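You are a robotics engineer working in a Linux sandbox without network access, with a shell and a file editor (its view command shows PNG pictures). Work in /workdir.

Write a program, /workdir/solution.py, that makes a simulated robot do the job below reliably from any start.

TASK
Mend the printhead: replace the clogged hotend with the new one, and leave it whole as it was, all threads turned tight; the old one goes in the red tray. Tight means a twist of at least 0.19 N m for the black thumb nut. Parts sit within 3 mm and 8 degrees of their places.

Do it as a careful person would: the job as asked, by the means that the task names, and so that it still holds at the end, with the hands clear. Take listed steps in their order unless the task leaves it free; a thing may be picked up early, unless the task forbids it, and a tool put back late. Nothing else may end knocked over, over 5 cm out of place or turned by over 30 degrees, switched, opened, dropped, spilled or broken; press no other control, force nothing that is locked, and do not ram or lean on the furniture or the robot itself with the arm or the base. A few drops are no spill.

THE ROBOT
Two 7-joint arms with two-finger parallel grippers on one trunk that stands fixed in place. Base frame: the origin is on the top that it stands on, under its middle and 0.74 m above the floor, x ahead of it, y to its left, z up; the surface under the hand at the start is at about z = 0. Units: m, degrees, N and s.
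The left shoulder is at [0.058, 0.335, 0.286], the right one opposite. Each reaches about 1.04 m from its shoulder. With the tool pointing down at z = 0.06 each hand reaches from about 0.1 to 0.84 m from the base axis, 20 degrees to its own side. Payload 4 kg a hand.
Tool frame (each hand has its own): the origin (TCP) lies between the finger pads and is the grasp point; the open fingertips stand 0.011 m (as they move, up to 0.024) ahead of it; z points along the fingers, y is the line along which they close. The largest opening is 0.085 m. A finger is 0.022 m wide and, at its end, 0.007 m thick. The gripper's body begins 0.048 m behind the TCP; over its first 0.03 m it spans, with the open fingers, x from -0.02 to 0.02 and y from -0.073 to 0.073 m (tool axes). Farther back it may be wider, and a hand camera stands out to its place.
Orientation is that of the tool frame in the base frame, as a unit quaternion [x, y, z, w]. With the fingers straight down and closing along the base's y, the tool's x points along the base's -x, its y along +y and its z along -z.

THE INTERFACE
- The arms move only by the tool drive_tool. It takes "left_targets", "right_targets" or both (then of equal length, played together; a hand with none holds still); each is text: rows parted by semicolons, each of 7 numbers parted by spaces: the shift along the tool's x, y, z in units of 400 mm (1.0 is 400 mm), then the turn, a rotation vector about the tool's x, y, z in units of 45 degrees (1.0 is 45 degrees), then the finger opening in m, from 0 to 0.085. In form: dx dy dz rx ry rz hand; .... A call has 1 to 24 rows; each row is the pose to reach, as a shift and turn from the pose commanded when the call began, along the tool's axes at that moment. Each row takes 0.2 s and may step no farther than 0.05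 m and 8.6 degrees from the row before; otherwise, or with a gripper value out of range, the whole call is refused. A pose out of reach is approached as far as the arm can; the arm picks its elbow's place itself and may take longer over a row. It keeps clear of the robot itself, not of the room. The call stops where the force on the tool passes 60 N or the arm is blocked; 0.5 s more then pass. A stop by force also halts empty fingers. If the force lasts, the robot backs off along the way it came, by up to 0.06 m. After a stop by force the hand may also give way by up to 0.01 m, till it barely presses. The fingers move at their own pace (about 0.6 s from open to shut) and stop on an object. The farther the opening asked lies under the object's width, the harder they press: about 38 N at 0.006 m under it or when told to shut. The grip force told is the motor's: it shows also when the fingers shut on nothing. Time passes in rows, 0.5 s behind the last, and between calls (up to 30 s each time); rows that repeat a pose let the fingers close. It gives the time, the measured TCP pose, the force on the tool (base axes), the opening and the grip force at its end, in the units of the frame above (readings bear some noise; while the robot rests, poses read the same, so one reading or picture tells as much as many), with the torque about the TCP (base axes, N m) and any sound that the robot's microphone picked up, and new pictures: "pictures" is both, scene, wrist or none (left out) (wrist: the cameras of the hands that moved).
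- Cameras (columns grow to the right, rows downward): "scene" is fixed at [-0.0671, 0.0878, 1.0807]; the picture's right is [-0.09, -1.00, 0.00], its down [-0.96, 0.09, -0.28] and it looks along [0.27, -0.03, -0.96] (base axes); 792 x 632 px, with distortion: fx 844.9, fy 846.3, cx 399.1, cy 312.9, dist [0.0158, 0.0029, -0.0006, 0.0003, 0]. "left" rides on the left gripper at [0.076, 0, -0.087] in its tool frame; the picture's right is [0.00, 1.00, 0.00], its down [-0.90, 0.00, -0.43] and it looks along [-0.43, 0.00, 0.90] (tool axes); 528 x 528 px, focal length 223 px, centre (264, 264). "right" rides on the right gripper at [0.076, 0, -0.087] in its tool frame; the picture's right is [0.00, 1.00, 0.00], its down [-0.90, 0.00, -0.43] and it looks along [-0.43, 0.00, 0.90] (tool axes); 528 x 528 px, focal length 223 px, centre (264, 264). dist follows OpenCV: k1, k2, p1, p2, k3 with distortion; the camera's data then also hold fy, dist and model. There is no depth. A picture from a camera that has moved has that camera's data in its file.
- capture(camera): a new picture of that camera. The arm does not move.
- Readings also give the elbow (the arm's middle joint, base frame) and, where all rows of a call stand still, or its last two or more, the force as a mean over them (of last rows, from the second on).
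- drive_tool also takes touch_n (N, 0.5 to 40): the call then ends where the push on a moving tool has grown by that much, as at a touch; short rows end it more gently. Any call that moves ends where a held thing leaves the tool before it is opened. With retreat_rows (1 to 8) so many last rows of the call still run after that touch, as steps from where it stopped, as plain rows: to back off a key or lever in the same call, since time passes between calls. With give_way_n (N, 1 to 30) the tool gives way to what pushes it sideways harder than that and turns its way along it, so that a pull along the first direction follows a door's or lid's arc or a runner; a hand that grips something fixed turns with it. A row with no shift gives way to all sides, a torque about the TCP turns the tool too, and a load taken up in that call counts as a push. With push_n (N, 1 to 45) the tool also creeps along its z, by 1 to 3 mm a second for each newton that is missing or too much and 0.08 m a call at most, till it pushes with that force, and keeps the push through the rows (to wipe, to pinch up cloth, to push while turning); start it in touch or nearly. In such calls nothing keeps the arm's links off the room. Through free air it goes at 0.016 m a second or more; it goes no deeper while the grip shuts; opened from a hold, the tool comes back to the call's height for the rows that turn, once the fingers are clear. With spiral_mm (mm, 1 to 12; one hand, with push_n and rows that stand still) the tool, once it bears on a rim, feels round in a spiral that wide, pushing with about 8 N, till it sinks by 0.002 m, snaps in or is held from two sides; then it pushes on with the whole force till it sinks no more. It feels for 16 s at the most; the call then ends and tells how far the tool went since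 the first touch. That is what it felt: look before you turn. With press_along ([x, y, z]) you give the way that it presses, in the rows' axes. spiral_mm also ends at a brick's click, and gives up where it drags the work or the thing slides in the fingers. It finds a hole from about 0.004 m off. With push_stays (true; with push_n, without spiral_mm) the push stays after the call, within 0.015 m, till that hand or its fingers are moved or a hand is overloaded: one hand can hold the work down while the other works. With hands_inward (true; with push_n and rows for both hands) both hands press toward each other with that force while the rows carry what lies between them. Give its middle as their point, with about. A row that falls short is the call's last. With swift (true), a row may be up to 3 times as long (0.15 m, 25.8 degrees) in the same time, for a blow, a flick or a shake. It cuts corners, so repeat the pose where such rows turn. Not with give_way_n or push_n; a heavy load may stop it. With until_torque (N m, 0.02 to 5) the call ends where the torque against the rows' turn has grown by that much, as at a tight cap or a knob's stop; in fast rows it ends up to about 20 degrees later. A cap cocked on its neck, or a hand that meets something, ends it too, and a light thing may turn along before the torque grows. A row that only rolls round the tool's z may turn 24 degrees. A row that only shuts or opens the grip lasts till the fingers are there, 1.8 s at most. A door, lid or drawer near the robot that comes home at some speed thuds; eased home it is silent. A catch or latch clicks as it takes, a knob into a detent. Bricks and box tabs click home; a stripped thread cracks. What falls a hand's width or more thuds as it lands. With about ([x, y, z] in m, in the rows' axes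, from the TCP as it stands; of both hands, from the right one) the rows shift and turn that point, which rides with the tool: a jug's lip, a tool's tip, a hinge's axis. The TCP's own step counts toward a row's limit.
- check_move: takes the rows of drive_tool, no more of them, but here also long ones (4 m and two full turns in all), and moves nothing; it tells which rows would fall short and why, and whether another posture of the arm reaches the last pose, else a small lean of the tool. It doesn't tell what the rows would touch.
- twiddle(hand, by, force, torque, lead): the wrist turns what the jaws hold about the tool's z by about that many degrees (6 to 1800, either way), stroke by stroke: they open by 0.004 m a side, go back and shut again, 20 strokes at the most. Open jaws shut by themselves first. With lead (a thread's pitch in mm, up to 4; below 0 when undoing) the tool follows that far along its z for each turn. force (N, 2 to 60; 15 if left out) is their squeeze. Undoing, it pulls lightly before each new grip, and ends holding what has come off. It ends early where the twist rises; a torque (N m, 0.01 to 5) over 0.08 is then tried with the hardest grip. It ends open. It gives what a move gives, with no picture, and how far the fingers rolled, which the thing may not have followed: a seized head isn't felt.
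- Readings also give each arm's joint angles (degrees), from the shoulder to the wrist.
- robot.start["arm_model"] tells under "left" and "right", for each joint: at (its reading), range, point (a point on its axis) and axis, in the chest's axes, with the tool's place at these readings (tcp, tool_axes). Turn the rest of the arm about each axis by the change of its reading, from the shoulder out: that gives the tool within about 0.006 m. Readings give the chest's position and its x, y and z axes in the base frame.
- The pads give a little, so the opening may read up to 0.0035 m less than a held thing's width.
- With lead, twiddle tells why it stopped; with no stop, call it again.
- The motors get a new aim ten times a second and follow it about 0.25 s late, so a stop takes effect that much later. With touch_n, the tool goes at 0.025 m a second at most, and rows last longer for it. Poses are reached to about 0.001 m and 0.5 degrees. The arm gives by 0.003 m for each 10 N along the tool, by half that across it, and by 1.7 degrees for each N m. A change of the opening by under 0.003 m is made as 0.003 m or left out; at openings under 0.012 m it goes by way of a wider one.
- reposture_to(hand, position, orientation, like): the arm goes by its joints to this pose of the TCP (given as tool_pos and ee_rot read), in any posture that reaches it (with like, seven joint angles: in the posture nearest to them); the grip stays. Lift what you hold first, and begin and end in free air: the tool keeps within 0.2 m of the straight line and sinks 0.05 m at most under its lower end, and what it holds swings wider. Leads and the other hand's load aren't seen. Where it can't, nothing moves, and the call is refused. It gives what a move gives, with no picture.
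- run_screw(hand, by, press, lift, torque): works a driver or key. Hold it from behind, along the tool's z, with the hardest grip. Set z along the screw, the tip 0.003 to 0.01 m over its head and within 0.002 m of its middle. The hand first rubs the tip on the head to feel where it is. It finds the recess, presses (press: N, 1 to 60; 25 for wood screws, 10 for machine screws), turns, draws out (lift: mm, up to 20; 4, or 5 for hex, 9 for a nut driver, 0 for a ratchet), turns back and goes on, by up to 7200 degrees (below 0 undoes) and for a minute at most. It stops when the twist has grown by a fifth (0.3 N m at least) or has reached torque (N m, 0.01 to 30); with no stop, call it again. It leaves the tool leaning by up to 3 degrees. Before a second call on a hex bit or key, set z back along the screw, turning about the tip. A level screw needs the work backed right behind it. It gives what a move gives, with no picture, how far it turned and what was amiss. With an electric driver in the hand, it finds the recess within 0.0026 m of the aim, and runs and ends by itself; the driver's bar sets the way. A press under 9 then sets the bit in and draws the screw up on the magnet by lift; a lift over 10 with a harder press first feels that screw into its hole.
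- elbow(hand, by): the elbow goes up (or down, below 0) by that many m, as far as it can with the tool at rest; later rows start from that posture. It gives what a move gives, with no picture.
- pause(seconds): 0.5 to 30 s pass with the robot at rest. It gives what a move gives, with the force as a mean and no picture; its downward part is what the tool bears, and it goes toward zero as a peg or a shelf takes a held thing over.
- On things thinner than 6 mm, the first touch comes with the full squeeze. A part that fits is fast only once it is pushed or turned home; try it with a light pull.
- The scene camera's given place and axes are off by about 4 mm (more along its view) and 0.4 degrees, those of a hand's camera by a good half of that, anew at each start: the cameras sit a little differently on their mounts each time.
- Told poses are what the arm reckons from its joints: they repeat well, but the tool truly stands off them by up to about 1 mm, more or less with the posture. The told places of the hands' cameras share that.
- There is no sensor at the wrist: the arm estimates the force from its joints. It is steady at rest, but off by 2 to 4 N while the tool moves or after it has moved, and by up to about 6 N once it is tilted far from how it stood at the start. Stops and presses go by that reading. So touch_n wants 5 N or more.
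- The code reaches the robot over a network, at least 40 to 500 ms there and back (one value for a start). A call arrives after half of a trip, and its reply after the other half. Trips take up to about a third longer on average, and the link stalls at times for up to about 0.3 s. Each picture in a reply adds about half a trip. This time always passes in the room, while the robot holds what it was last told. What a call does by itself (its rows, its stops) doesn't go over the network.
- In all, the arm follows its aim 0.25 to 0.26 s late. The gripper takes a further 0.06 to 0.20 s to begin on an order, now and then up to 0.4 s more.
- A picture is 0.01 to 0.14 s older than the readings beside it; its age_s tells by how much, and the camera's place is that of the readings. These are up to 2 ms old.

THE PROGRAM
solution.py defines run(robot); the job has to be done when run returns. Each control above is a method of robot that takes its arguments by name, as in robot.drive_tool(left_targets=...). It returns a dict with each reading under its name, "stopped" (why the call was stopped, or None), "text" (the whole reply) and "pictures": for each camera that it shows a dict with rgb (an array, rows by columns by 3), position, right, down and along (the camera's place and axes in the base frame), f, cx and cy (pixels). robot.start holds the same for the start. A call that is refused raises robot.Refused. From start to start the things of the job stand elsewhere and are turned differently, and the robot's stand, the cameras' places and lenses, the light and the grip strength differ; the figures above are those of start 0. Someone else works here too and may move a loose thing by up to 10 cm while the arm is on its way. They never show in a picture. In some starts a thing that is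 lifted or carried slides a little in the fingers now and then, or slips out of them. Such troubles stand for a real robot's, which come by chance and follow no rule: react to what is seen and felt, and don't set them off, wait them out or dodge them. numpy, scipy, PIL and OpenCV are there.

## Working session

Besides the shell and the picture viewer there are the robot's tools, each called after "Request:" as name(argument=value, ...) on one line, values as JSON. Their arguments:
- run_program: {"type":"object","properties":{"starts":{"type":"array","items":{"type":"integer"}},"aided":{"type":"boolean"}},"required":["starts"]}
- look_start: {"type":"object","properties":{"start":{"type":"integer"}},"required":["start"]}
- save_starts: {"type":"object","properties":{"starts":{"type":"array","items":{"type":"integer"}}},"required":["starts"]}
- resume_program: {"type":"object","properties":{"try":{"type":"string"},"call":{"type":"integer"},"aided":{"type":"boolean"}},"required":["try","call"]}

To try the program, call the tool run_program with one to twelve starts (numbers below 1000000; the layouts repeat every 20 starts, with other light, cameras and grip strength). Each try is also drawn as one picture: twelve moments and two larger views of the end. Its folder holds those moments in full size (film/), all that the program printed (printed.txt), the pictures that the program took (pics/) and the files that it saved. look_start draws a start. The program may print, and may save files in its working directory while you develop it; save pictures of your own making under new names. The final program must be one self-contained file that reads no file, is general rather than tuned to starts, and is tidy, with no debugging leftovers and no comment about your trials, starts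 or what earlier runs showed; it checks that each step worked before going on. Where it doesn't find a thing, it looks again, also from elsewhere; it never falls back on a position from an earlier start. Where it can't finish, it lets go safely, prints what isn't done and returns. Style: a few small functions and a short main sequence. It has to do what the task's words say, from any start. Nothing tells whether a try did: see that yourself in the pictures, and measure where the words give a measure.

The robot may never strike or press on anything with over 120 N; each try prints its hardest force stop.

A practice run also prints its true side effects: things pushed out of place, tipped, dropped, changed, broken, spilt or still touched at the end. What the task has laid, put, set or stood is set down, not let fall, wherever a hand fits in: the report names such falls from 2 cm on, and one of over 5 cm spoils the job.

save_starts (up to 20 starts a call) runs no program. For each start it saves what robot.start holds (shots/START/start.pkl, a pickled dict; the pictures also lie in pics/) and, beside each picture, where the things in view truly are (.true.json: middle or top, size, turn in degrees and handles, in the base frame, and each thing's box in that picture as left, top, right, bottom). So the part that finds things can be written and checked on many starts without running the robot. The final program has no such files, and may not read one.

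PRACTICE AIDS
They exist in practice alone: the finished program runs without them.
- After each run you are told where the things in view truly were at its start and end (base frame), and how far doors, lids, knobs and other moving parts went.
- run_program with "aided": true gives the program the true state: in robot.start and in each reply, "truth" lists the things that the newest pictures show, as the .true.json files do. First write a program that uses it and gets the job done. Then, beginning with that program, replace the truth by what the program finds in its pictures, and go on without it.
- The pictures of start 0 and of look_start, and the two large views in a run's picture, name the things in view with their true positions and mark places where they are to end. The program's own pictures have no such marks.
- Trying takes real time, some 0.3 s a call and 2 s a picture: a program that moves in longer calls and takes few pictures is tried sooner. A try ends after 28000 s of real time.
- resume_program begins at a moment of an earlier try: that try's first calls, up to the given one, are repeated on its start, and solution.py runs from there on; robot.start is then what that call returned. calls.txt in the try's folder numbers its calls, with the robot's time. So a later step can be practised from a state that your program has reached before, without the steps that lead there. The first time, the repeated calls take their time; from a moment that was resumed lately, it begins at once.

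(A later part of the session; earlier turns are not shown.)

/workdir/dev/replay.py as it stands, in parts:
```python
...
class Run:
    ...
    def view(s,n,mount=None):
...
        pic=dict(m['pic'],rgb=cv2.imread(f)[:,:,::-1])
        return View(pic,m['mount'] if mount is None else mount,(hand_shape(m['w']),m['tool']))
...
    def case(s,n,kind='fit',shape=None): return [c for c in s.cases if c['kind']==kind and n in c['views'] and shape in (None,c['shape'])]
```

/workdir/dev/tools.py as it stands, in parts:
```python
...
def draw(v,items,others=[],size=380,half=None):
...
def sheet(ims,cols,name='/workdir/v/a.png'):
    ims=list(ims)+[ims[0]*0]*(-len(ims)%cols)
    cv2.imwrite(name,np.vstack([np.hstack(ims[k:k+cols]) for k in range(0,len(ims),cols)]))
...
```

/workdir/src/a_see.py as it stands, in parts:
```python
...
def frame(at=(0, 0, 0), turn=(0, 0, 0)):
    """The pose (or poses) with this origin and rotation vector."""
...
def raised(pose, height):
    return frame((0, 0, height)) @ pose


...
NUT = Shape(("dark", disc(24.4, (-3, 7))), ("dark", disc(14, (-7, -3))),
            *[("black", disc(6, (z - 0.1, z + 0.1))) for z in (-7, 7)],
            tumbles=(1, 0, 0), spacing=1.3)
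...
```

```bash
cd /workdir && sed -n 330,800p src/b_do.py
```

```text
        """Look closely whether the part is at the place, and how it lies; if it is, give the
        views. The first such look of a hand also shows how its camera sits on its mount."""
        views = self.look_round(place, max(place[2] + 0.05, part.shape.radius))
        shape, others = part.shape, self.others(part)
        pose, _ = hunt(shape, views, others, around(place, 0.02 + shape.radius))
        if any(shape.tumbles):
            pose, match = measure(shape, pose, views, others)
        else:
            told, mount_slack = views[0].pose, np.repeat([3, 0.3], 3) * (self.arm.mount is None)
            pose, match = fit(shape, pose, views, others, 5 * LEVEL, mount_slack)
            if self.arm.mount is None and match > GOOD_MATCH:
                self.arm.mount = inv(told) @ views[0].pose
        part.known = match > GOOD_MATCH
        if not part.known:
            return None
        part.take_pose(pose)
        flat = moved(inv(pose), GRID.reshape(-1, 3) + (0, 0, pose[2, 3]))
        self.add_ground(shape.distance(flat).reshape(self.room.shape) < 12 * MM)
        return views

    def search(self, part):
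        """Look for a part from above where it was last, then from other places."""
        place = last = part.pose[:3, 3]
        untried = around(last, 0.6)
        for _ in range(3):
            views = self.look_round(place, 0.26)
            for reach in (0.18, 0.35, 0.6):
                region = untried & around(last, reach) & (self.room > -part.shape.radius)
                guess, score = hunt(part.shape, views, self.others(part), region)
                if score > 0.1 and (region & around(guess[:3, 3], CELL)).any():
                    self.choose_arm(guess)
                    if close_views := self.inspect(part, guess[:3, 3]):
                        return close_views
                    untried &= ~around(guess[:3, 3], 0.02 + part.shape.radius)
            place = self.rng.choice(GRID[(self.room > 0.06) & around(self.jig.pose[:3, 3], 0.3)])
        raise Retry(f"the {part.name} is nowhere to be seen")

    def refit(self, part, least_match=GOOD_MATCH):
        """Measure a known part anew in one picture from where the hand is."""
        lies_flat = abs(tilt(part.pose) - 90) > 89
        pose, match = fit(part.shape, part.pose, [self.look()], self.others(part),
                          (6, 6, 0.5, 0, 0, 6) if lies_flat else (3, 3, 0.5, 3, 3, 3))
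        part.known = match > least_match
        require(part.known, f"the {part.name} is not where it should be")
        part.pose = pose


# ---------------------------------------------------------------- handling

def grip_options(bench, part, fitting):
    """The ways to grasp a part within reach: cost, grip, and tool pose in the part's frame."""
    arm = bench.arm
    for grip, pitch in product(part.grips, range(-180, 180, 6)):
        local = grip.frame @ frame(turn=(0, pitch, 0))
        pose, askew = part.pose @ local, tilt(local @ DOWN)
        if tilt(pose @ DOWN) < 50 and arm.reaches(pose):
            cost = max(grip.cost, MAKESHIFT * (askew > 1)) + askew + 0.5 * tilt(pose @ DOWN)
            cost += 60 * abs(pose[2, 1]) + arm.effort(arm.aim, pose)
            if fitting and askew < 1 and part.shape is not NUT:
                cost += arm.effort(pose, bench.seat(part) @ local)
            cost += bench.rng.uniform(0, bench.daring)
            for rank, (aside, depth) in enumerate(BITES):
                bite = frame(np.multiply((aside, 0, depth - fingertip(grip.width)), MM))
                yield cost + 3 * rank, grip, local @ bite


def plan_grip(bench, part, fitting):
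    """The best of those ways in which the hand touches nothing else."""
    for _, grip, local in sorted(grip_options(bench, part, fitting), key=lambda one: one[0]):
        shut, wide = [moved(local, hand_shape(grip.width + k).points) for k in (4, PLAY)]
        approach = [wide - back * local[:3, 2] for back in (0, 0.02, 0.045)]
        points = moved(part.pose, np.vstack([shut, *approach]))
        if points[:, 2].min() > 0.5 * MM and part.shape.distance(shut).min() > 0.5 * MM \
                and bench.gaps(points, part).min() > MM:
            return grip, local
    part.known = False
    raise Retry(f"the fingers cannot get at the {part.name}")


def grasp(bench, part, *bound_for):
    """Close the fingers on a part. Tells whether it is then held squarely enough to be fitted."""
    bench.choose_arm(*[each.pose for each in (part, *bound_for)])
    arm = bench.arm
    for distance in (0.045, 0.025):
        grip, local = plan_grip(bench, part, fitting=bench.jig in bound_for)
        bench.travel(part.pose @ local @ frame((0, 0, -distance)), grip.width + PLAY)
        bench.refit(part)
    arm.feel_to(part.pose @ local)
    part.known = False
    require(norm((arm.pose() - part.pose @ local)[:3, 3]) < 3.5 * MM, "the fingers met something")
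    if arm.reply["stopped"]:
        arm.go(raised(arm.aim, MM))
    arm.held, arm.hold = part, inv(arm.pose()) @ part.pose
    arm.hold[1, 3] = inv(local)[1, 3]  # the closing fingers centre it
    arm.set_opening(grip.width - SQUEEZE)
    return grip.cost < MAKESHIFT and tilt(local @ DOWN) < 1 and abs(arm.hold[0, 3]) < 2 * MM


def release(bench):
    """Let go of what is held and back away from it."""
    arm = bench.arm
    arm.held.known = True
    opening = min(arm.opening + SQUEEZE + PLAY, 85) if arm.grips_something() else arm.opening
    arm.held = None
    arm.set_opening(opening)
    arm.go(arm.aim @ frame((0, 0, -0.035)), 0.01)


def plan_set_down(bench, spots):
    """A tool pose that stands the held part on one of the spots, as upright as can be."""
    arm, load = bench.arm, bench.load(bench.arm.opening + SQUEEZE + PLAY)
    yaw, lean = split(inv(arm.hold) @ DOWN)
    for most, spot in product((56, 50, 44, 38, 25, 0), spots):
        upright = tool((0, 0, 0), yaw, lean * min(1, most / max(norm(lean), 1e-6)))
        across, options = np.cross((0, 0, 1), spot - arm.shoulder), []
        for turn, ease in product(range(0, 360, 15), (0, 12, -12, 24, -24) if spot[2] else [0]):
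            pose = frame(turn=ease * across / norm(across)) @ spin(turn) @ upright
            pose[:3, 3] = spot - (*(pose @ arm.hold)[:2, 3], moved(pose, load)[:, 2].min())
            drop = moved(pose @ arm.hold, arm.held.shape.points)[:, 2].min() - spot[2]
            if arm.reaches(pose) and drop < 10 * MM:
                cost = arm.effort(arm.aim, pose) + 3 * abs(ease)
                options.append((cost + bench.rng.uniform(0, bench.daring), pose))
        for _, pose in sorted(options, key=lambda one: one[0]):
            if bench.gaps(moved(raised(pose, 14 * MM), load)).min() > 12 * MM:
                return pose
    raise Retry("there is no room to set the part down")


def set_down(bench, spots):
    arm, pose = bench.arm, plan_set_down(bench, spots)
    bench.travel(raised(pose, 14 * MM))
    for _ in range(2):
        arm.feel_to(raised(pose, -6 * MM))
        if arm.pose()[2, 3] < pose[2, 3] + 5 * MM:
            break
    release(bench)


def park(bench):
    """Set the held part down on bare table close by, and see how it has come to rest."""
    part, region = bench.arm.held, bench.easy_ground()
    for other in bench.parts:
        if not other.known and other is not part:
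            region &= ~around(other.pose[:3, 3], 0.13 + other.shape.radius)
    need = part.shape.radius + 0.04
    spots = nearest(region & (bench.room > need), part.pose[:3, 3])
    set_down(bench, spots[bench.gaps(spots + (0, 0, 5 * MM)) > 0.85 * need][:1000:100])
    require(bench.inspect(part, part.pose[:3, 3]), f"the {part.name} has rolled away")


def fetch(bench, part):
    """Pick a part up ready for fitting; one that lies badly is first stood upright."""
    for _ in range(4):
        if grasp(bench, part, bench.jig):
            return
        park(bench)
    raise Retry(f"the {part.name} will not stand upright")


def line_up(bench, height):
    """Bring the held part over its seat, measuring the jig and the part in the same picture.
    Gives the tool pose that seats it."""
    arm, part, jig = bench.arm, bench.arm.held, bench.jig
    lean = 0 if part.shape is NUT else 4

    def seating():
        return bench.seat(part) @ inv(arm.hold)

    bench.travel(raised(seating(), height + 5 * MM))
    for _ in range(2):
        views = [bench.look()]
        pose, match = fit(part.shape, part.pose, views, bench.others(), (1, 1, 3, lean, lean, 2))
        require(match > GOOD_MATCH, f"the {part.name} has shifted in the fingers")
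        arm.hold = inv(arm.pose()) @ pose
        jig.pose, _ = fit(JIG, jig.pose, views, [*bench.others(jig), (part.shape, pose)], 2 * LEVEL)
        arm.go(raised(seating(), height), 2 * MM)
    return seating()


def check_seat(bench, part):
    views, jig = bench.inspect(part, bench.seat(part)[:3, 3]), bench.jig
    require(views, f"the {part.name} is not in its place")
    jig.pose, _ = fit(JIG, jig.pose, views, bench.others(jig), 2 * LEVEL)
    require(bench.off_seat(part) < 3 * MM and tilt(part.pose) < 8, f"the {part.name} sits badly")
    part.pose = bench.seat(part)


def holds_fast(arm):
    """Whether what is held withstands a light pull."""
    start = arm.aim
    arm.go(raised(start, 5 * MM), MM, touch_n=10)
    return arm.pose()[2, 3] < start[2, 3] + 2.5 * MM and arm.go(start)


def start_thread(bench, nut):
    """Set the held nut on its stud and turn it under a light push until the thread catches."""
    arm = bench.arm
    arm.hold = arm.hold @ spin(arm.polar(bench.seat(nut) @ inv(arm.hold))[3] - 110)
    arm.feel_to(raised(line_up(bench, 13 * MM), 2 * MM))
    arm.drive(arm.aim @ spin(np.arange(20, 221, 20)), push_n=4)
    require(holds_fast(arm), "the nut did not catch its thread")


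# ---------------------------------------------------------------- the steps

def survey(bench):
    """Find the printhead, and the leaflet that stands in the way behind it."""
    jig, pictures = bench.jig, bench.robot.start["pictures"]
    views = [View(pictures["scene"]), *(bench.view(arm, pictures[arm.hand]) for arm in bench.arms)]
    jig.pose, _ = hunt(HEAD, views, bench.others(), GRID[..., 0] > 0)
    for bench.arm, bench.idle in (bench.arms[::-1], bench.arms):
        bench.withdraw()
    bench.choose_arm()
    views += bench.look_round(jig.pose[:3, 3], 0.26)
    others = [*bench.others(), (HEAD, jig.pose)]
    pose, _ = hunt(LEAFLET, views, others, around(jig.pose[:3, 3], 0.5))
    pose, _ = fit(LEAFLET, pose, views, others, (20, 20, 0, 0, 0, 5))
    bench.surroundings = surroundings(
        bench.arms, *[moved(pose, corners * MM) / MM for _, corners in LEAFLET.solids])


def measure_printhead(bench):
    """Fix the printhead's place and direction. From here on its parts are followed singly."""
    jig, views = bench.jig, bench.search(bench.jig)
    jig.pose, _ = likeliest(HEAD, [(jig.pose @ spin(yaw), 1) for yaw in (0, 180)], views, [])
    jig.shape = JIG
    for part in (bench.cover, bench.old, *bench.nuts):
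        part.pose, part.known = bench.seat(part), True
    bench.tray.pose = bench.new.pose = jig.pose  # the search for these begins here


def take_off(bench, part):
    """Take a nut or the cover off the printhead and leave it on the table."""
    if bench.gaps(np.array([(*part.pose[:2, 3], 2 * MM)]), part)[0] > 0:
        return
    grasp(bench, part)
    if part.shape is NUT and bench.off_seat(part) < 9 * MM:
        why = bench.arm.twiddle(-1800, force=30, torque=0.6)
        require("come off" in why, "the nut does not come off")
    park(bench)


def scrap(bench, part):
    """Lay a part in the red tray."""
    tray, floor = bench.tray, [(0, 0, 4 * MM)]
    grasp(bench, part, tray)
    bench.travel(raised(plan_set_down(bench, moved(tray.pose, floor)), 0.04))
    bench.refit(tray)
    set_down(bench, moved(tray.pose, floor))
    bench.refit(part, 0.6 * GOOD_MATCH)


def put_on(bench, part, height):
    """Lower a part into its seat from that height, feeling for the way in where it catches."""
    fetch(bench, part)
    arm, goal = bench.arm, line_up(bench, height)
    for _ in range(3):
        arm.feel_to(raised(arm.aim, goal[2, 3] - arm.aim[2, 3] - 4 * MM))
        if arm.pose()[2, 3] < goal[2, 3] + 3 * MM:
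            break
        arm.drive([arm.aim] * 3, push_n=8, spiral_mm=3)
    require(arm.pose()[2, 3] < goal[2, 3] + 5 * MM, f"the {part.name} does not go home")
    release(bench)
    check_seat(bench, part)


def screw_on(bench, nut):
    """Run a nut down its stud and tighten it, with a wide margin over the 0.19 N m asked for."""
    fetch(bench, nut)
    if bench.off_seat(nut) > 9 * MM or not holds_fast(bench.arm):
        start_thread(bench, nut)
    require("rose" in bench.arm.twiddle(1800, force=15, torque=0.3), "the nut did not come tight")
    bench.arm.twiddle(60, force=15, torque=0.4)
    release(bench)
    check_seat(bench, nut)


def attempt(bench, step, *arguments):
    """Carry a step out, starting it afresh when it goes wrong. Tells whether it worked."""
    for count in range(10):
        bench.daring = min(8 * count, 40)
        try:
            if bench.arm.held and bench.arm.grips_something():
                park(bench)
            bench.arm.held = None
            for part in bench.parts if arguments else []:
                if not part.known:
                    bench.search(part)
            step(bench, *arguments)
            return True
        except (Retry, bench.robot.Refused) as trouble:
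            print(f"Trouble: {trouble}.")
    return False


def run(robot):
    bench = Bench(robot)
    steps = [("look over the table", survey), ("find the printhead", measure_printhead),
             *[("take a thumb nut off", take_off, nut) for nut in bench.nuts],
             ("take the fan cover off", take_off, bench.cover),
             ("lay the clogged hotend in the red tray", scrap, bench.old),
             ("put the new hotend in", put_on, bench.new, 15 * MM),
             ("put the fan cover back", put_on, bench.cover, 50 * MM),
             *[("screw a thumb nut on tight", screw_on, nut) for nut in bench.nuts]]
    while steps and attempt(bench, *steps[0][1:]):
        steps.pop(0)
    attempt(bench, Bench.withdraw)
    left = "; ".join(words for words, *_ in steps)
    print(f"Not done: {left}." if steps else "The printhead is mended.")
```

```bash
cd /workdir && cat src/z_dev.py src/x_drop.py build.sh dev/lg dev/ed.py dev/tools.py dev/replay.py
```

```text
# ======== development harness ========
import pickle, builtins, time as _time, traceback, os
np.set_printoptions(suppress=True, precision=1, linewidth=200)
_T = {}
def LOG(*a):
    with open('log.txt', 'a') as f: builtins.print('%6.1f' % _T.get('t', 0), *a, file=f)
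def print(*a):
    LOG('PRINT', *a); builtins.print('%.0f' % _T.get('t', 0), *a)
def P(p): return '(%.1f %.1f %.1f y%.0f t%.1f)' % (*p[:3, 3] * 1e3, np.degrees(np.arctan2(p[1, 0], p[0, 0])), min(tilt(p), 999))
_SN = {id(v): k for k, v in list(globals().items()) if isinstance(v, Shape)}
_TN = dict(COVER='fan cover', NUT='black thumb nut', OLD_HOTEND='clogged hotend', NEW_HOTEND='new hotend', TRAY='red tray')
def TR(shape, pose):
    c = [t for t in _T.get('truth') or [] if t['name'] == _TN.get(_SN[id(shape)]) and 'centre' in t]
    if not c: return ''
    t = min(c, key=lambda t: norm(t['centre'] - pose[:3, 3]))
    return 'TRUE %s y%d t%d' % (np.array(t['centre']) * 1e3, t['yaw'], t['tilt'])
class _Robot:
    def __init__(s, r): s.r, s.start, s.Refused, s.n = r, r.start, r.Refused, 0
    def __getattr__(s, name):
        def call(**kw):
            s.n += 1
            key = [k for k in kw if k.endswith('_targets')]
            if key and len(kw) == 1 and _T.get('g', 0) > 15 and kw[key[0]].count(';') > 6 and _T['rng'].random() < DROP and _T.setdefault('drops', 0) < MAXDROP:
                _T['drops'] += 1; rows = kw[key[0]].split(';'); k = _T['rng'].integers(3, len(rows)); w = float(rows[0].split()[-1])
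                s.r.drive_tool(**{key[0]: ';'.join(rows[:k])}); s.r.drive_tool(**{key[0]: '0 0 0 0 0 0 %f' % min(w + .02, .085)})
                r = s.r.drive_tool(**{key[0]: '0 0 -0.05 0 0 0 %f; 0 0 -0.05 0 0 0 %f' % (min(w + .02, .085), w)}); s.n += 2; _T['t'] = r['t']; _T['g'] = 0
                r['stopped'] = 'practice drop'; LOG('   #%d PRACTICE DROP' % s.n, np.array(r[key[0][:-8] + '_tool_pos']) * 1e3); return r
            try: r = getattr(s.r, name)(**kw)
            except s.Refused as e: LOG('REFUSED', name, e); raise
            _T['t'] = r.get('t', _T.get('t', 0))
            if r.get('truth'): _T['truth'] = r['truth']
            if name == 'capture':
                for p in r['pictures'].values(): p['n'] = s.n
            elif name != 'check_move':
                h = kw.get('hand') or ('left' if 'left_targets' in kw else 'right')
                _T['g'] = r[h + '_grasp_force']
                ex = [l[:170] for l in r['text'].split('\n') if not l.startswith(('left_', 'right_', 'chest', 't:')) and 'joints allow' not in l]
                ex = [l.replace('the force on the tool changed by as much as was asked', 'TOUCH').split('; the commanded')[0] for l in ex]
                LOG('   #%d' % s.n, name[:4], h[0], len(kw.get(h + '_targets', '').split(';')), *['%s=%s' % i for i in kw.items() if i[0] in ('touch_n', 'push_n', 'spiral_mm', 'by')],
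                    np.array(r[h + '_tool_pos']) * 1e3, 'F', np.round(r[h + '_ft_force']).astype(int), 'w%.1f' % (r[h + '_grip_width'] * 1e3), 'g%.0f' % r[h + '_grasp_force'], 'j', np.round(r[h + '_joint angles']).astype(int), *ex)
            return r
        return call
_vi = View.__init__
def _view_init(s, picture, mount=np.eye(4), hand=None):
    _vi(s, picture, mount, hand); s.n = picture.get('n', 0)
    if s.n:
        w = round(2 * abs(hand[0].solids[0][1][:, 1]).min())
        with open('views.pkl', 'ab') as f: pickle.dump(dict(n=s.n, pic={k: v for k, v in picture.items() if k != 'rgb'}, mount=mount, w=w, tool=hand[1], truth=_T.get('truth')), f)
View.__init__ = _view_init
def _rec(kind, **d):
    with open('cases.pkl', 'ab') as f: pickle.dump(dict(kind=kind, t=_T.get('t', 0), **d), f)
_fit, _hunt = fit, hunt
def fit(shape, pose, views, others, slack, camera_slack=(0,) * 6):
    r = _fit(shape, pose, views, others, slack, camera_slack)
    if np.max(slack) < 15: LOG('  fit', _SN[id(shape)], [v.n for v in views], P(pose), '->', P(r[0]), 'm%.2f' % r[1], TR(shape, r[0]))
    else: LOG('     alt', P(r[0]), 'm%.2f' % r[1])
    _rec('fit', shape=_SN[id(shape)], pose=pose, views=[v.n for v in views], others=_O(others), slack=slack, out=r)
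    return r
def hunt(shape, views, others, region):
    r = _hunt(shape, views, others, region)
    LOG('  hunt', _SN[id(shape)], [v.n for v in views], P(r[0]), 's%.2f' % r[1], TR(shape, r[0]))
    _rec('hunt', shape=_SN[id(shape)], views=[v.n for v in views], others=_O(others), region=np.packbits(region), out=r)
    return r
_measure = measure
def measure(shape, pose, views, others):
    r = _measure(shape, pose, views, others)
    LOG('  measure', _SN[id(shape)], [v.n for v in views], P(r[0]), 'm%.2f' % r[1], TR(shape, r[0]))
    return r
def _O(others): return [(_SN.get(id(a), a.solids), b) for a, b in others]
def _trace(name):
    f = globals()[name]
    def g(*a, **k):
        LOG(name, *[x.name for x in a if isinstance(x, Part)]); t = _time.process_time(); r = f(*a, **k)
        if name == 'plan_grip': LOG('  grip w%d askew %.0f lean %.0f bite %s cpu %.1f' % (r[0].width, tilt(r[1] @ DOWN), tilt(a[1].pose @ r[1] @ DOWN), (inv(r[1]) @ r[0].frame)[:3, 3] * 1e3, _time.process_time() - t))
        if name == 'plan_set_down': LOG('  down', P(r @ a[0].arm.hold), 'lean %.0f cpu %.1f' % (tilt(r @ DOWN), _time.process_time() - t))
        if name == 'attempt': cv2.imwrite('room.png', np.uint8(np.clip(128 + a[0].room * 600 + 40 * np.sign(a[0].room), 0, 255))[::-1, ::-1])
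        return r
    globals()[name] = g
for _n in ('attempt', 'plan_grip', 'plan_set_down', 'grasp', 'release', 'park', 'line_up', 'take_off', 'scrap', 'put_on', 'screw_on'): _trace(_n)
_run = run
def run(robot):
    _T['rng'] = np.random.default_rng(int(robot.start['pictures']['scene']['rgb'].sum()))
    try: MAIN(_Robot(robot))
    except Exception: LOG(traceback.format_exc()); builtins.print(traceback.format_exc()[-600:])
MAIN, DROP, MAXDROP = _run, 0, 5
DROP = 0.35
#!/bin/sh
# build.sh final | dev [extra.py]
cd /workdir
if [ "$1" = final ]; then cat src/a_see.py src/b_do.py > solution.py; else cat src/a_see.py src/b_do.py src/z_dev.py $2 > solution.py; fi
python3 -c "import ast;ast.parse(open('solution.py').read())" && wc -l solution.py
#!/bin/sh
# lg run from to [pattern]
awk -v a=$2 -v b=$3 '$1>=a && $1<=b' /workdir/runs/$1/log.txt | grep -E "${4:-.}" | grep -v -E ' repo |   alt| plan_| release$| grasp | park$| line_up$' | sed -e 's/ j \[[^]]*\]//' -e 's/  */ /g' -e 's/stopped in row/@/' -e 's/(right hand)//' -e 's/(left hand)//' | cut -c1-170
def edit(path,*pairs):
    s=open(path).read()
    for a,b in zip(pairs[::2],pairs[1::2]):
        assert s.count(a)==1,(s.count(a),a)
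        s=s.replace(a,b)
    open(path,'w').write(s)
def between(path,a,b,new):
    s=open(path).read(); i=s.index(a); j=s.index(b,i) if b else len(s)
    open(path,'w').write(s[:i]+new+s[j:])
A,B,Z='/workdir/src/a_see.py','/workdir/src/b_do.py','/workdir/src/z_dev.py'
import sys; sys.path.insert(0,'/workdir/src')
from a_see import *
import json,pickle,time
np.set_printoptions(suppress=True,precision=2,linewidth=170)
def rpose(r,h): return frame(r[h+'_tool_pos'],Rotation.from_quat(r[h+'_ee_rot']).as_rotvec(degrees=True))
def start_views(s):
    st=pickle.load(open(f'/workdir/shots/{s}/start.pkl','rb'))
    return [View(st['pictures']['scene'])]+[View(st['pictures'][h],hand=(hand_shape(85),rpose(st,h))) for h in ('left','right')]
def start_truth(s):
    th={}
    for c in ['scene','left','right']:
        for t in json.load(open(f'/workdir/shots/{s}/pics/000_{c}.true.json'))['things']:
            if 'centre' in t: th[t['name']]=frame(t['centre'],(0,0,t['yaw']))
    return th
def sview(S,mount=np.eye(4)): return View(S['pic'],mount,(hand_shape(round(S['width']*1e3)),S['tool']))
def err(a,b):
    d=inv(b)@a; return np.r_[d[:3,3]*1e3,rotvec(d)].round(1)
def draw(v,items,others=[],size=380,half=None):
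    im=(255*(np.clip(v.image[:,:,::-1],0,255)/255.)**0.65).astype('uint8')
    c=(inv(v.pose)@items[0][1])[:3,3]
    if half is None: half=int(np.clip(items[0][0].radius*1.5/max(c[2],.05)*v.focal[0]+10,20,264))
    o=np.clip(v.pixels(c)-half,0,np.array(im.shape[1::-1])-2*half).astype(int); k=size/(2*half)
    im=cv2.resize(im[o[1]:o[1]+2*half,o[0]:o[0]+2*half],(size,size),interpolation=cv2.INTER_CUBIC)
    for sh,p in items:
        for q in v.outline(sh,p,others)[1]: cv2.circle(im,tuple(np.round((q-o+0.5)*k-0.5).astype(int)),1,(0,255,0),-1)
    return im
def sheet(ims,cols,name='/workdir/v/a.png'):
    ims=list(ims)+[ims[0]*0]*(-len(ims)%cols)
    cv2.imwrite(name,np.vstack([np.hstack(ims[k:k+cols]) for k in range(0,len(ims),cols)]))
def around(p,r): return norm(GRID[...,:2]-np.asarray(p)[:2],axis=-1)<r
def up(h): return h if h[2,2]>0 else h@frame(turn=(0,180,0))
def wires(v,items,size=528):
    im=(255*(np.clip(v.image[:,:,::-1],0,255)/255.)**0.6).astype('uint8'); k=size/im.shape[0]; im=cv2.resize(im,None,fx=k,fy=k)
    for sh,p in items:
        pts=moved(inv(v.pose)@p,sh.edges[:,:3]); sharp=(sh.edges[:,6:9]*sh.edges[:,9:12]).sum(1)<.7
        for q in v.pixels(pts)[sharp&(pts[:,2]>.02)]: cv2.circle(im,tuple(np.round((q+.5)*k-.5).astype(int)),1,(0,255,0),-1)
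    return im[:,:size]
from tools import *
import a_see, glob
def loadall(f):
    out=[]
    with open(f,'rb') as h:
        while True:
            try: out.append(pickle.load(h))
            except EOFError: return out
class Run:
    def __init__(s,name):
        s.dir=glob.glob('/workdir/runs/'+name)[0]; s.meta={v['n']:v for v in loadall(s.dir+'/views.pkl')}; s.cases=loadall(s.dir+'/cases.pkl')
    def view(s,n,mount=None):
        m=s.meta[n]; f=[p for p in sorted(glob.glob(s.dir+'/pics/*.png')) if '/000_' not in p][sorted(s.meta).index(n)]
        pic=dict(m['pic'],rgb=cv2.imread(f)[:,:,::-1])
        return View(pic,m['mount'] if mount is None else mount,(hand_shape(m['w']),m['tool']))
    def others(s,c): return [(getattr(a_see,a) if isinstance(a,str) else Shape(*a,spacing=50),b) for a,b in c['others']]
    def case(s,n,kind='fit',shape=None): return [c for c in s.cases if c['kind']==kind and n in c['views'] and shape in (None,c['shape'])]
```

```bash
cd /workdir && ls runs/ runs/011_start19 && dev/lg 011_start19 0 3000 'PRINT|PRACTICE|screw_on|put_on|take_off|scrap' | head -80
```

```text
runs/:
002_start0
003_start0
004_start0
005_start0
006_start0
007_start1
007_start13
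007_start15
007_start17
007_start19
007_start4
007_start6
007_start9
008_start0
009_start1
009_start6
009_start9
010_start1
010_start6
010_start7
010_start9
011_start19
011_start2
011_start7

runs/011_start19:
calls.txt
cases.pkl
film
film.png
log.txt
pics
printed.txt
room.png
solution.py
views.pkl
 182.4 take_off thumb nut
 414.6 #70 PRACTICE DROP [320.7 227.9 71. ]
 414.6 PRINT Trouble: the thumb nut left the fingers.
 455.7 take_off thumb nut
 455.7 take_off thumb nut
 678.8 #100 PRACTICE DROP [230.6 121.9 131.9]
 678.8 PRINT Trouble: the thumb nut left the fingers.
 723.9 take_off thumb nut
 723.9 take_off fan cover
 774.9 scrap clogged hotend
 816.2 put_on new hotend
 892.1 #191 PRACTICE DROP [214.5 126.7 133.6]
 892.1 PRINT Trouble: the new hotend left the fingers.
 940.0 put_on new hotend
 956.8 PRINT Trouble: the fingers met something.
 998.2 put_on new hotend
1143.5 put_on fan cover
1170.7 #296 PRACTICE DROP [323.8 85.6 115.4]
1170.7 PRINT Trouble: the fan cover left the fingers.
1219.3 put_on fan cover
1278.8 screw_on thumb nut
1522.0 PRINT Trouble: the thumb nut sits badly.
1522.0 screw_on thumb nut
1544.6 PRINT Trouble: the arm was held up on its way.
1545.9 PRINT Trouble: the arm was held up on its way.
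1547.4 PRINT Trouble: the thumb nut left the fingers.
1603.9 screw_on thumb nut
1629.5 PRINT Trouble: the thumb nut left the fingers.
1673.9 screw_on thumb nut
1687.4 PRINT Trouble: the thumb nut is not where it should be.
1727.7 screw_on thumb nut
1795.4 screw_on thumb nut
1986.7 PRINT Trouble: the thumb nut will not stand upright.
1986.7 screw_on thumb nut
2110.6 #616 PRACTICE DROP [183.7 63.2 66.8]
2110.6 PRINT Trouble: the thumb nut left the fingers.
2153.2 screw_on thumb nut
2389.8 PRINT Trouble: the thumb nut sits badly.
2389.8 screw_on thumb nut
2401.6 PRINT Trouble: the thumb nut is not where it should be.
2442.6 screw_on thumb nut
2464.7 PRINT Trouble: the thumb nut left the fingers.
2507.5 screw_on thumb nut
2590.9 PRINT Trouble: the thumb nut sits badly.
2590.9 screw_on thumb nut
2611.5 PRINT Trouble: the thumb nut left the fingers.
2653.3 screw_on thumb nut
2736.7 PRINT The printhead is mended.
```

```bash
cd /workdir && dev/lg 011_start7 0 3000 'PRINT|PRACTICE|screw_on|put_on|take_off|scrap' | head -60; dev/lg 011_start2 0 3000 'PRINT|PRACTICE|screw_on|put_on|take_off|scrap' | head -40
```

```text
 198.5 take_off thumb nut
 429.6 #69 PRACTICE DROP [331.1 246.8 118.2]
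 429.6 PRINT Trouble: the thumb nut left the fingers.
 481.6 take_off thumb nut
 481.6 take_off thumb nut
 720.7 PRINT Trouble: the thumb nut left the fingers.
 767.0 take_off thumb nut
 767.0 take_off fan cover
 821.7 scrap clogged hotend
 864.4 #151 PRACTICE DROP [ 289.9 -150.2 77.9]
 864.4 PRINT Trouble: the clogged hotend left the fingers.
 915.0 scrap clogged hotend
 949.6 put_on new hotend
 998.6 put_on fan cover
1067.9 screw_on thumb nut
1067.9 PRINT Trouble: the fingers cannot get at the thumb nut.
1120.1 screw_on thumb nut
1120.1 PRINT Trouble: the fingers cannot get at the thumb nut.
1173.4 screw_on thumb nut
1173.4 PRINT Trouble: the fingers cannot get at the thumb nut.
1226.2 screw_on thumb nut
1226.2 PRINT Trouble: the fingers cannot get at the thumb nut.
1279.7 screw_on thumb nut
1279.7 PRINT Trouble: the fingers cannot get at the thumb nut.
1332.7 screw_on thumb nut
1332.7 PRINT Trouble: the fingers cannot get at the thumb nut.
1385.4 screw_on thumb nut
1385.4 PRINT Trouble: the fingers cannot get at the thumb nut.
1436.5 screw_on thumb nut
1436.5 PRINT Trouble: the fingers cannot get at the thumb nut.
1487.2 screw_on thumb nut
1487.2 PRINT Trouble: the fingers cannot get at the thumb nut.
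1537.5 screw_on thumb nut
1537.5 PRINT Trouble: the fingers cannot get at the thumb nut.
1550.0 PRINT Not done: screw a thumb nut on tight; screw a thumb nut on tight.
 182.3 take_off thumb nut
 409.5 #69 PRACTICE DROP [163.2 202.7 90.5]
 409.5 PRINT Trouble: the thumb nut left the fingers.
 453.1 take_off thumb nut
 453.1 take_off thumb nut
 716.3 take_off fan cover
 767.3 scrap clogged hotend
 800.9 #144 PRACTICE DROP [266.1 78.5 88.3]
 800.9 PRINT Trouble: the clogged hotend left the fingers.
 847.7 scrap clogged hotend
 873.5 #173 PRACTICE DROP [265.7 -65. 97.8]
 873.5 PRINT Trouble: the clogged hotend left the fingers.
 914.0 scrap clogged hotend
 938.9 #200 PRACTICE DROP [ 243.6 -145.2 85.1]
 938.9 PRINT Trouble: the clogged hotend left the fingers.
 984.3 scrap clogged hotend
 984.3 PRINT Trouble: the fingers cannot get at the clogged hotend.
1034.8 scrap clogged hotend
1034.8 PRINT Trouble: the fingers cannot get at the clogged hotend.
1085.9 scrap clogged hotend
1085.9 PRINT Trouble: the fingers cannot get at the clogged hotend.
1136.9 scrap clogged hotend
1136.9 PRINT Trouble: the fingers cannot get at the clogged hotend.
1187.6 scrap clogged hotend
1187.6 PRINT Trouble: the fingers cannot get at the clogged hotend.
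1238.7 scrap clogged hotend
1238.7 PRINT Trouble: the fingers cannot get at the clogged hotend.
1290.4 scrap clogged hotend
1290.4 PRINT Trouble: the fingers cannot get at the clogged hotend.
1306.5 PRINT Not done: lay the clogged hotend in the red tray; put the new hotend in; put the fan cover back; screw a thumb nut on tight; screw a thumb nut on tight.
```

```bash
cd /workdir && dev/lg 011_start19 1278 1560 | cut -c1-150 | head -90
```

```text
1278.8 hunt COVER [336, 338, 340] (229.2 197.8 44.5 y91 t1.1) s0.62 TRUE [230. 200. 46.] y-90 t0
1278.8 measure COVER [336, 338, 340] (229.0 197.8 45.8 y90 t0.0) m0.87 TRUE [230. 200. 46.] y-90 t0
1278.8 fit JIG [336, 338, 340] (228.9 198.0 -0.0 y-90 t0.0) -> (228.9 198.0 -0.0 y-90 t0.0) m0.87 
1278.8 attempt thumb nut
1278.8 screw_on thumb nut
1278.8 grip w25 askew 0 lean 0 bite [-0. 0. 16.5] cpu 0.2
1289.6 #341 driv r 1 [230. 200. 124.2] F [0 2 0] w84.8 g0
1291.0 #342 driv r 1 [230.1 200. 124.2] F [-1 1 0] w35.1 g0
1293.0 #343 driv r 7 [319.6 227.4 71. ] F [0 1 1] w35.1 g0
1293.0 fit NUT [344] (319.7 227.1 7.2 y-43 t0.0) -> (319.5 227.0 7.3 y-41 t0.0) m0.87 TRUE [321. 229. 7.] y71 t0
1293.0 grip w25 askew 0 lean 0 bite [-0. 0. 16.5] cpu 0.2
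1294.8 #345 driv r 3 [319. 226.9 50.6] F [0 1 1] w35.1 g0
1294.8 fit NUT [346] (319.5 227.0 7.3 y-41 t0.0) -> (319.9 227.1 7.4 y-39 t0.0) m0.84 TRUE [321. 229. 7.] y71 t0
1298.5 #347 driv r 13 touch_n=7 [319.2 227. 25.4] F [0 1 0] w35.1 g0
1299.5 #348 driv r 1 [319.3 227.1 25.9] F [0 1 1] w24.3 g31
1305.3 #349 driv r 24 [237.2 248.5 111.5] F [1 1 1] w24.3 g30
1306.5 #350 driv r 3 [228.9 249.9 104.9] F [1 1 0] w24.3 g31
1306.5 fit NUT [351] (228.3 249.9 86.9 y-90 t0.2) -> (228.4 248.7 85.5 y-90 t0.2) m0.84 TRUE [229. 250. 86.] y-98 t1
1306.5 fit JIG [351] (228.9 198.0 -0.0 y-90 t0.0) -> (229.0 198.0 -0.0 y-90 t0.0) m0.90 
1308.0 #352 driv r 2 [229.1 250.8 101.5] F [1 2 0] w24.3 g31
1308.0 fit NUT [353] (228.6 249.6 82.1 y-90 t0.1) -> (228.3 250.0 81.9 y-90 t0.1) m0.86 TRUE [229. 252. 83.] y-98 t1
1308.0 fit JIG [353] (229.0 198.0 -0.0 y-90 t0.0) -> (229.0 198.2 -0.0 y-90 t0.0) m0.91 
1309.3 #354 driv r 1 [229.3 250.9 101.6] F [1 2 1] w24.3 g30
1311.2 #355 driv r 6 touch_n=7 [230.1 251.1 93.8] F [0 0 6] w24.3 g31
1317.6 #356 driv r 11 push_n=4 [229.6 251.3 93.2] F [-1 1 4] w24.3 g31
1319.5 #357 driv r 6 touch_n=10 [229.6 251.3 93.2] F [ 0 4 -6] w24.3 g31
1320.3 #358 driv r 1 [229.6 251.3 93.2] F [ 0 3 -7] w24.3 g30
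1379.2 #359 twid r 1 by=1800 [229.6 251.8 93.1] F [1 2 0] w37.3 g0 fingers rolled: 790.0 strokes: 5
1450.9 #360 twid r 1 by=1800 [229.7 251.3 91.1] F [0 1 1] w37.3 g0 fingers rolled: 900.0 strokes: 6
1488.8 #361 twid r 1 by=1800 [229.9 251.6 91.2] F [0 2 0] w37.3 g0 fingers rolled: 245.0 strokes: 4 stopped: the twist at the wrist rose to the torque
1500.5 #362 twid r 1 by=60 [230.1 251.6 91.2] F [-1 1 0] w36.5 g0 fingers rolled: 1.0 strokes: 2 stopped: the twist at the wrist rose to the torque as
1501.9 #363 driv r 4 [229.8 252.7 126.3] F [0 1 0] w36.5 g0
1502.9 #364 driv r 1 [229.9 252.6 127.6] F [0 1 0] w36.5 g0
1504.3 #365 driv r 1 [229.9 252.5 127.6] F [0 2 1] w85.3 g0
1507.3 #366 driv r 12 [230.1 249.8 139.3] F [0 1 0] w85.3 g0
1522.0 hunt NUT [368, 370, 372] (229.2 250.9 69.7 y13 t121.7) s0.47 TRUE [230. 252. 69.] y-129 t0
1522.0 measure NUT [368, 370, 372] (229.2 250.3 73.0 y17 t180.0) m0.79 TRUE [230. 252. 69.] y-129 t0
1522.0 fit JIG [368, 370, 372] (229.0 198.2 -0.0 y-90 t0.0) -> (229.0 198.1 -0.0 y-90 t0.0) m0.91 
1522.0 PRINT Trouble: the thumb nut sits badly.
1522.0 screw_on thumb nut
1522.0 grip w25 askew 132 lean 48 bite [ 0. 0. 16.5] cpu 0.1
1528.7 #373 driv r 1 [229.9 249.6 138.6] F [0 1 1] w85.3 g0
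1529.9 #374 driv r 1 [229.9 249.6 138.6] F [0 1 1] w35.6 g0
1533.9 #375 driv r 17 [252.6 210.8 112.2] F [ 0 0 -1] w35.6 g0
1533.9 fit NUT [376] (229.2 250.3 73.0 y17 t180.0) -> (228.8 250.4 72.9 y17 t180.0) m0.78 TRUE [230. 252. 69.] y-129 t0
1533.9 grip w25 askew 132 lean 48 bite [-0. 0. 16.5] cpu 0.1
1538.4 #377 driv r 16 [214.3 223. 99.2] F [ 2 -3 1] w35.6 g0
1538.4 fit NUT [378] (228.8 250.4 72.9 y17 t180.0) -> (229.3 250.5 73.0 y19 t180.0) m0.68 TRUE [230. 252. 69.] y-129 t0
1541.9 #379 driv r 13 touch_n=7 [223.9 239.4 82. ] F [ 2 -2 0] w35.6 g0
1543.2 #380 driv r 1 [224.4 239.2 82. ] F [ 3 -2 0] w24.0 g30
1543.2 down (345.0 250.0 12.9 y-173 t82.0) lean 50 cpu 0.1
1544.6 #381 driv r 24 [224. 238.5 85.7] F [ 2 -3 0] w24.0 g31 stops so far: 1, the hardest at 60 N @ 3 : the force on the tool passed its limit at 60 
1544.6 PRINT Trouble: the arm was held up on its way.
1544.6 down (345.0 250.0 12.9 y172 t82.0) lean 50 cpu 0.1
1545.9 #382 driv r 24 [223.6 238. 88.8] F [ 2 -2 0] w24.0 g31 stops so far: 2, the hardest at 60 N @ 3 : the force on the tool passed its limit at 60 
1545.9 PRINT Trouble: the arm was held up on its way.
1545.9 down (345.0 250.0 12.9 y-173 t82.0) lean 50 cpu 0.0
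1547.4 #383 driv r 24 [233. 239.4 111.6] F [ 1 -2 0] w15.7 g0 stops so far: 2, the hardest at 60 N @ 3 : the held thing left the tool
1547.4 PRINT Trouble: the thumb nut left the fingers.
1551.0 #384 driv r 13 [220.4 194.8 370.3] F [0 2 0] w15.7 g0 stops so far: 2, the hardest at 60 N
1551.0 REFUSED reposture_to it found no way there; nothing moved
1551.9 #386 driv r 1 [219.3 194.7 370. ] F [-1 2 1] w15.7 g0 stops so far: 2, the hardest at 60 N
1552.9 #387 driv r 1 [219.3 194.7 369.9] F [-1 2 1] w15.7 g0 stops so far: 2, the hardest at 60 N
1554.3 #388 driv r 1 [219.3 194.7 369.8] F [-1 2 1] w85.3 g0 stops so far: 2, the hardest at 60 N
1557.7 #389 driv r 14 [229.7 239.8 280.6] F [0 2 1] w85.3 g0 stops so far: 2, the hardest at 60 N
```

```bash
cd /workdir/dev && cat > t1.py <<'E'
from replay import *
r=Run('011_start19')
c=r.case(368,'hunt')[0]; o=r.others(c)
ims=[]
for n in (368,370,372):
    v=r.view(n); p=frame((0.2292,0.2503,0.069))
    ims.append(draw(v,[(NUT,raised(p,0))],o,half=50))
for n in (368,370,372):
    v=r.view(n); p=frame((0.2292,0.2503,0.073),(180,0,0))
    ims.append(draw(v,[(NUT,p)],o,half=50))
sheet(ims,3)
E
python3 t1.py
```

```text
(no output)
```

View /workdir/v/a.png

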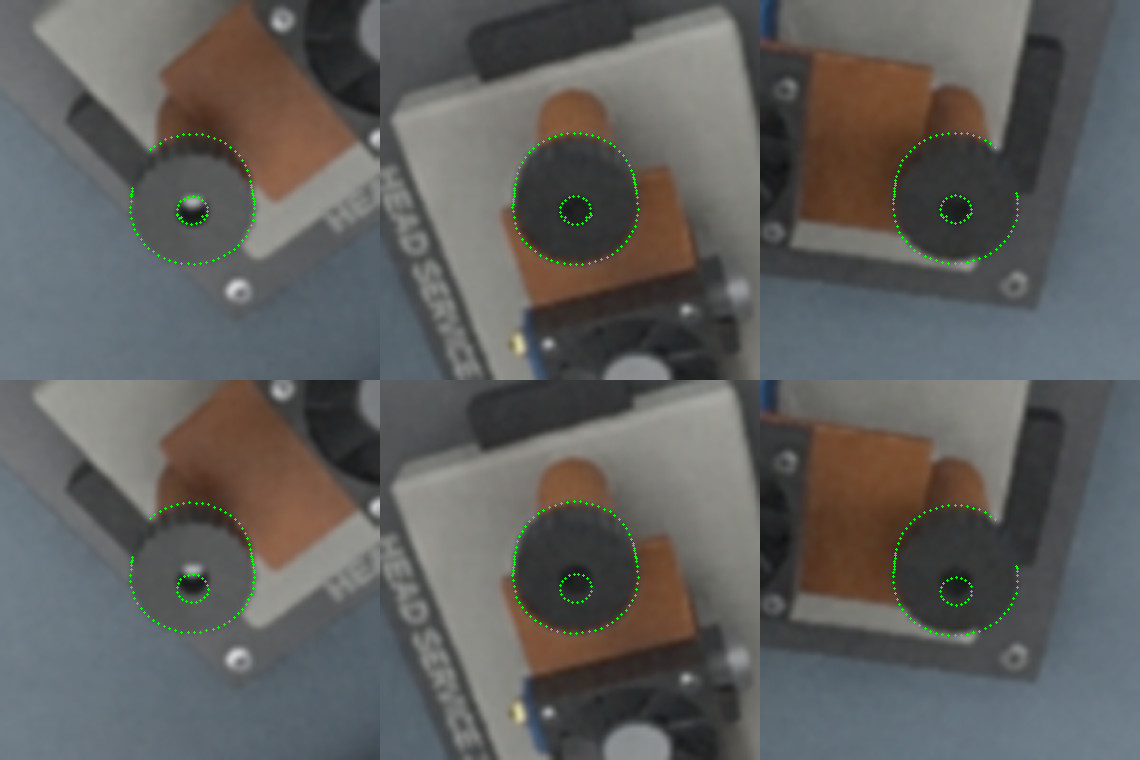

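```bash
cd /workdir && for r in runs/009* runs/010* runs/011*; do echo $r; grep ' measure NUT' $r/log.txt | sed -e 's/  */ /g' | awk '!s[$0]++' | cut -c1-130 | head -22; done
```

```text
runs/009_start1
runs/009_start6
runs/009_start9
runs/010_start1
runs/010_start6
runs/010_start7
runs/010_start9
runs/011_start19
 455.7 measure NUT [82, 84, 86] (319.7 227.1 7.2 y137 t0.0) m0.93 TRUE [321. 229. 7.] y71 t0
 723.9 measure NUT [114, 116, 118] (230.6 84.8 7.3 y15 t180.0) m0.94 TRUE [232. 87. 7.] y104 t180
1522.0 measure NUT [368, 370, 372] (229.2 250.3 73.0 y17 t180.0) m0.79 TRUE [230. 252. 69.] y-129 t0
1603.9 measure NUT [398, 400, 402] (229.0 250.2 72.7 y143 t180.0) m0.82 TRUE [230. 252. 69.] y-129 t0
1673.9 measure NUT [425, 427, 429] (229.1 250.2 72.8 y-91 t180.0) m0.79 TRUE [230. 252. 69.] y-129 t0
1727.7 measure NUT [447, 449, 451] (228.8 250.2 69.2 y143 t0.0) m0.93 TRUE [230. 252. 69.] y-129 t0
1795.4 measure NUT [469, 471, 473] (229.0 250.3 69.3 y143 t0.0) m0.91 TRUE [230. 252. 69.] y-132 t0
1843.8 measure NUT [490, 492, 494] (221.0 55.2 7.6 y132 t180.0) m0.94 TRUE [222. 57. 7.] y31 t180
1892.4 measure NUT [511, 513, 515] (230.3 48.7 7.1 y50 t180.0) m0.94 TRUE [232. 51. 7.] y-12 t180
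1936.2 measure NUT [532, 534, 536] (243.4 43.6 7.5 y49 t180.0) m0.94 TRUE [245. 46. 7.] y16 t180
1986.7 measure NUT [555, 557, 559] (221.6 63.8 7.4 y68 t180.0) m0.93 TRUE [223. 66. 7.] y67 t180
2036.6 measure NUT [578, 580, 582] (201.3 69.3 7.5 y96 t180.0) m0.94 TRUE [202. 71. 7.] y8 t180
2088.5 measure NUT [601, 603, 605] (187.8 62.2 7.5 y148 t180.0) m0.94 TRUE [189. 64. 7.] y53 t180
2153.2 measure NUT [628, 630, 632] (181.3 76.2 7.6 y144 t0.0) m0.93 TRUE [182. 78. 7.] y1 t0
2389.8 measure NUT [659, 661, 663] (228.8 146.3 72.9 y133 t180.0) m0.82 TRUE [230. 148. 69.] y11 t0
2442.6 measure NUT [679, 681, 683] (228.9 146.2 73.1 y146 t180.0) m0.79 TRUE [230. 148. 69.] y11 t0
2507.5 measure NUT [704, 706, 708] (228.9 146.2 69.4 y147 t0.0) m0.91 TRUE [230. 148. 69.] y11 t0
2590.9 measure NUT [727, 729, 731] (228.9 146.2 72.7 y129 t180.0) m0.82 TRUE [230. 148. 69.] y7 t0
2653.3 measure NUT [752, 754, 756] (228.8 146.1 68.9 y143 t0.0) m0.91 TRUE [230. 148. 69.] y6 t0
2726.4 measure NUT [775, 777, 779] (228.8 146.2 69.2 y141 t0.0) m0.92 TRUE [230. 148. 69.] y5 t0
runs/011_start2
 453.1 measure NUT [81, 83, 85] (102.3 200.6 7.4 y-27 t180.0) m0.91 TRUE [103. 201. 7.] y2 t180
 716.3 measure NUT [106, 108, 110] (230.7 59.0 7.1 y129 t0.0) m0.94 TRUE [232. 59. 7.] y171 t0
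runs/011_start7
 481.6 measure NUT [83, 85, 87] (455.5 240.7 8.1 y16 t127.6) m0.63 TRUE [456. 238. 7.] y-105 t180
 767.0 measure NUT [111, 113, 115] (271.1 59.1 7.5 y125 t0.0) m0.93 TRUE [271. 58. 7.] y-86 t0
1120.1 measure NUT [245, 247, 249] (456.1 238.4 7.6 y132 t156.2) m0.72 TRUE [456. 238. 7.] y-105 t180
1173.4 measure NUT [261, 263, 265] (454.9 240.9 7.8 y24 t121.2) m0.61 TRUE [456. 238. 7.] y-105 t180
1226.2 measure NUT [277, 279, 281] (455.0 241.0 8.1 y21 t121.4) m0.61 TRUE [456. 238. 7.] y-105 t180
1279.7 measure NUT [293, 295, 297] (455.6 240.7 8.0 y12 t127.1) m0.60 TRUE [456. 238. 7.] y-105 t180
1332.7 measure NUT [309, 311, 313] (455.7 238.1 4.7 y116 t49.9) m0.60 TRUE [456. 238. 7.] y-105 t180
1385.4 measure NUT [325, 327, 329] (455.4 240.8 8.1 y14 t125.8) m0.62 TRUE [456. 238. 7.] y-105 t180
1436.5 measure NUT [341, 343, 345] (455.5 238.0 4.8 y112 t49.8) m0.64 TRUE [456. 238. 7.] y-105 t180
1487.2 measure NUT [357, 359, 361] (457.2 237.7 4.7 y10 t49.3) m0.65 TRUE [456. 238. 7.] y-105 t180
1537.5 measure NUT [373, 375, 377] (457.3 237.5 5.3 y11 t49.0) m0.66 TRUE [456. 238. 7.] y-105 t180
```

```bash
cd /workdir && python3 -c "
import cv2,numpy as np
a=[cv2.resize(cv2.imread(f'runs/011_start{s}/room.png'),None,fx=1.6,fy=1.6) for s in (7,2)]
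f=[cv2.resize(cv2.imread(sorted(__import__('glob').glob(f'runs/011_start{s}/pics/*'))[-2]),(544,544)) for s in (7,2)]
cv2.imwrite('v/a.png',np.vstack([np.hstack(a),np.hstack(f)]))"
```

```text
Traceback (most recent call last):
  File "<string>", line 4, in <module>
    f=[cv2.resize(cv2.imread(sorted(__import__('glob').glob(f'runs/011_start{s}/pics/*'))[-2]),(544,544)) for s in (7,2)]
       ~~~~~~~~~~^^^^^^^^^^^^^^^^^^^^^^^^^^^^^^^^^^^^^^^^^^^^^^^^^^^^^^^^^^^^^^^^^^^^^^^^^^^^^^^^^^^^^^^^
cv2.error: OpenCV(4.12.0) /io/opencv/modules/imgproc/src/resize.cpp:4208: error: (-215:Assertion failed) !ssize.empty() in function 'resize'
```

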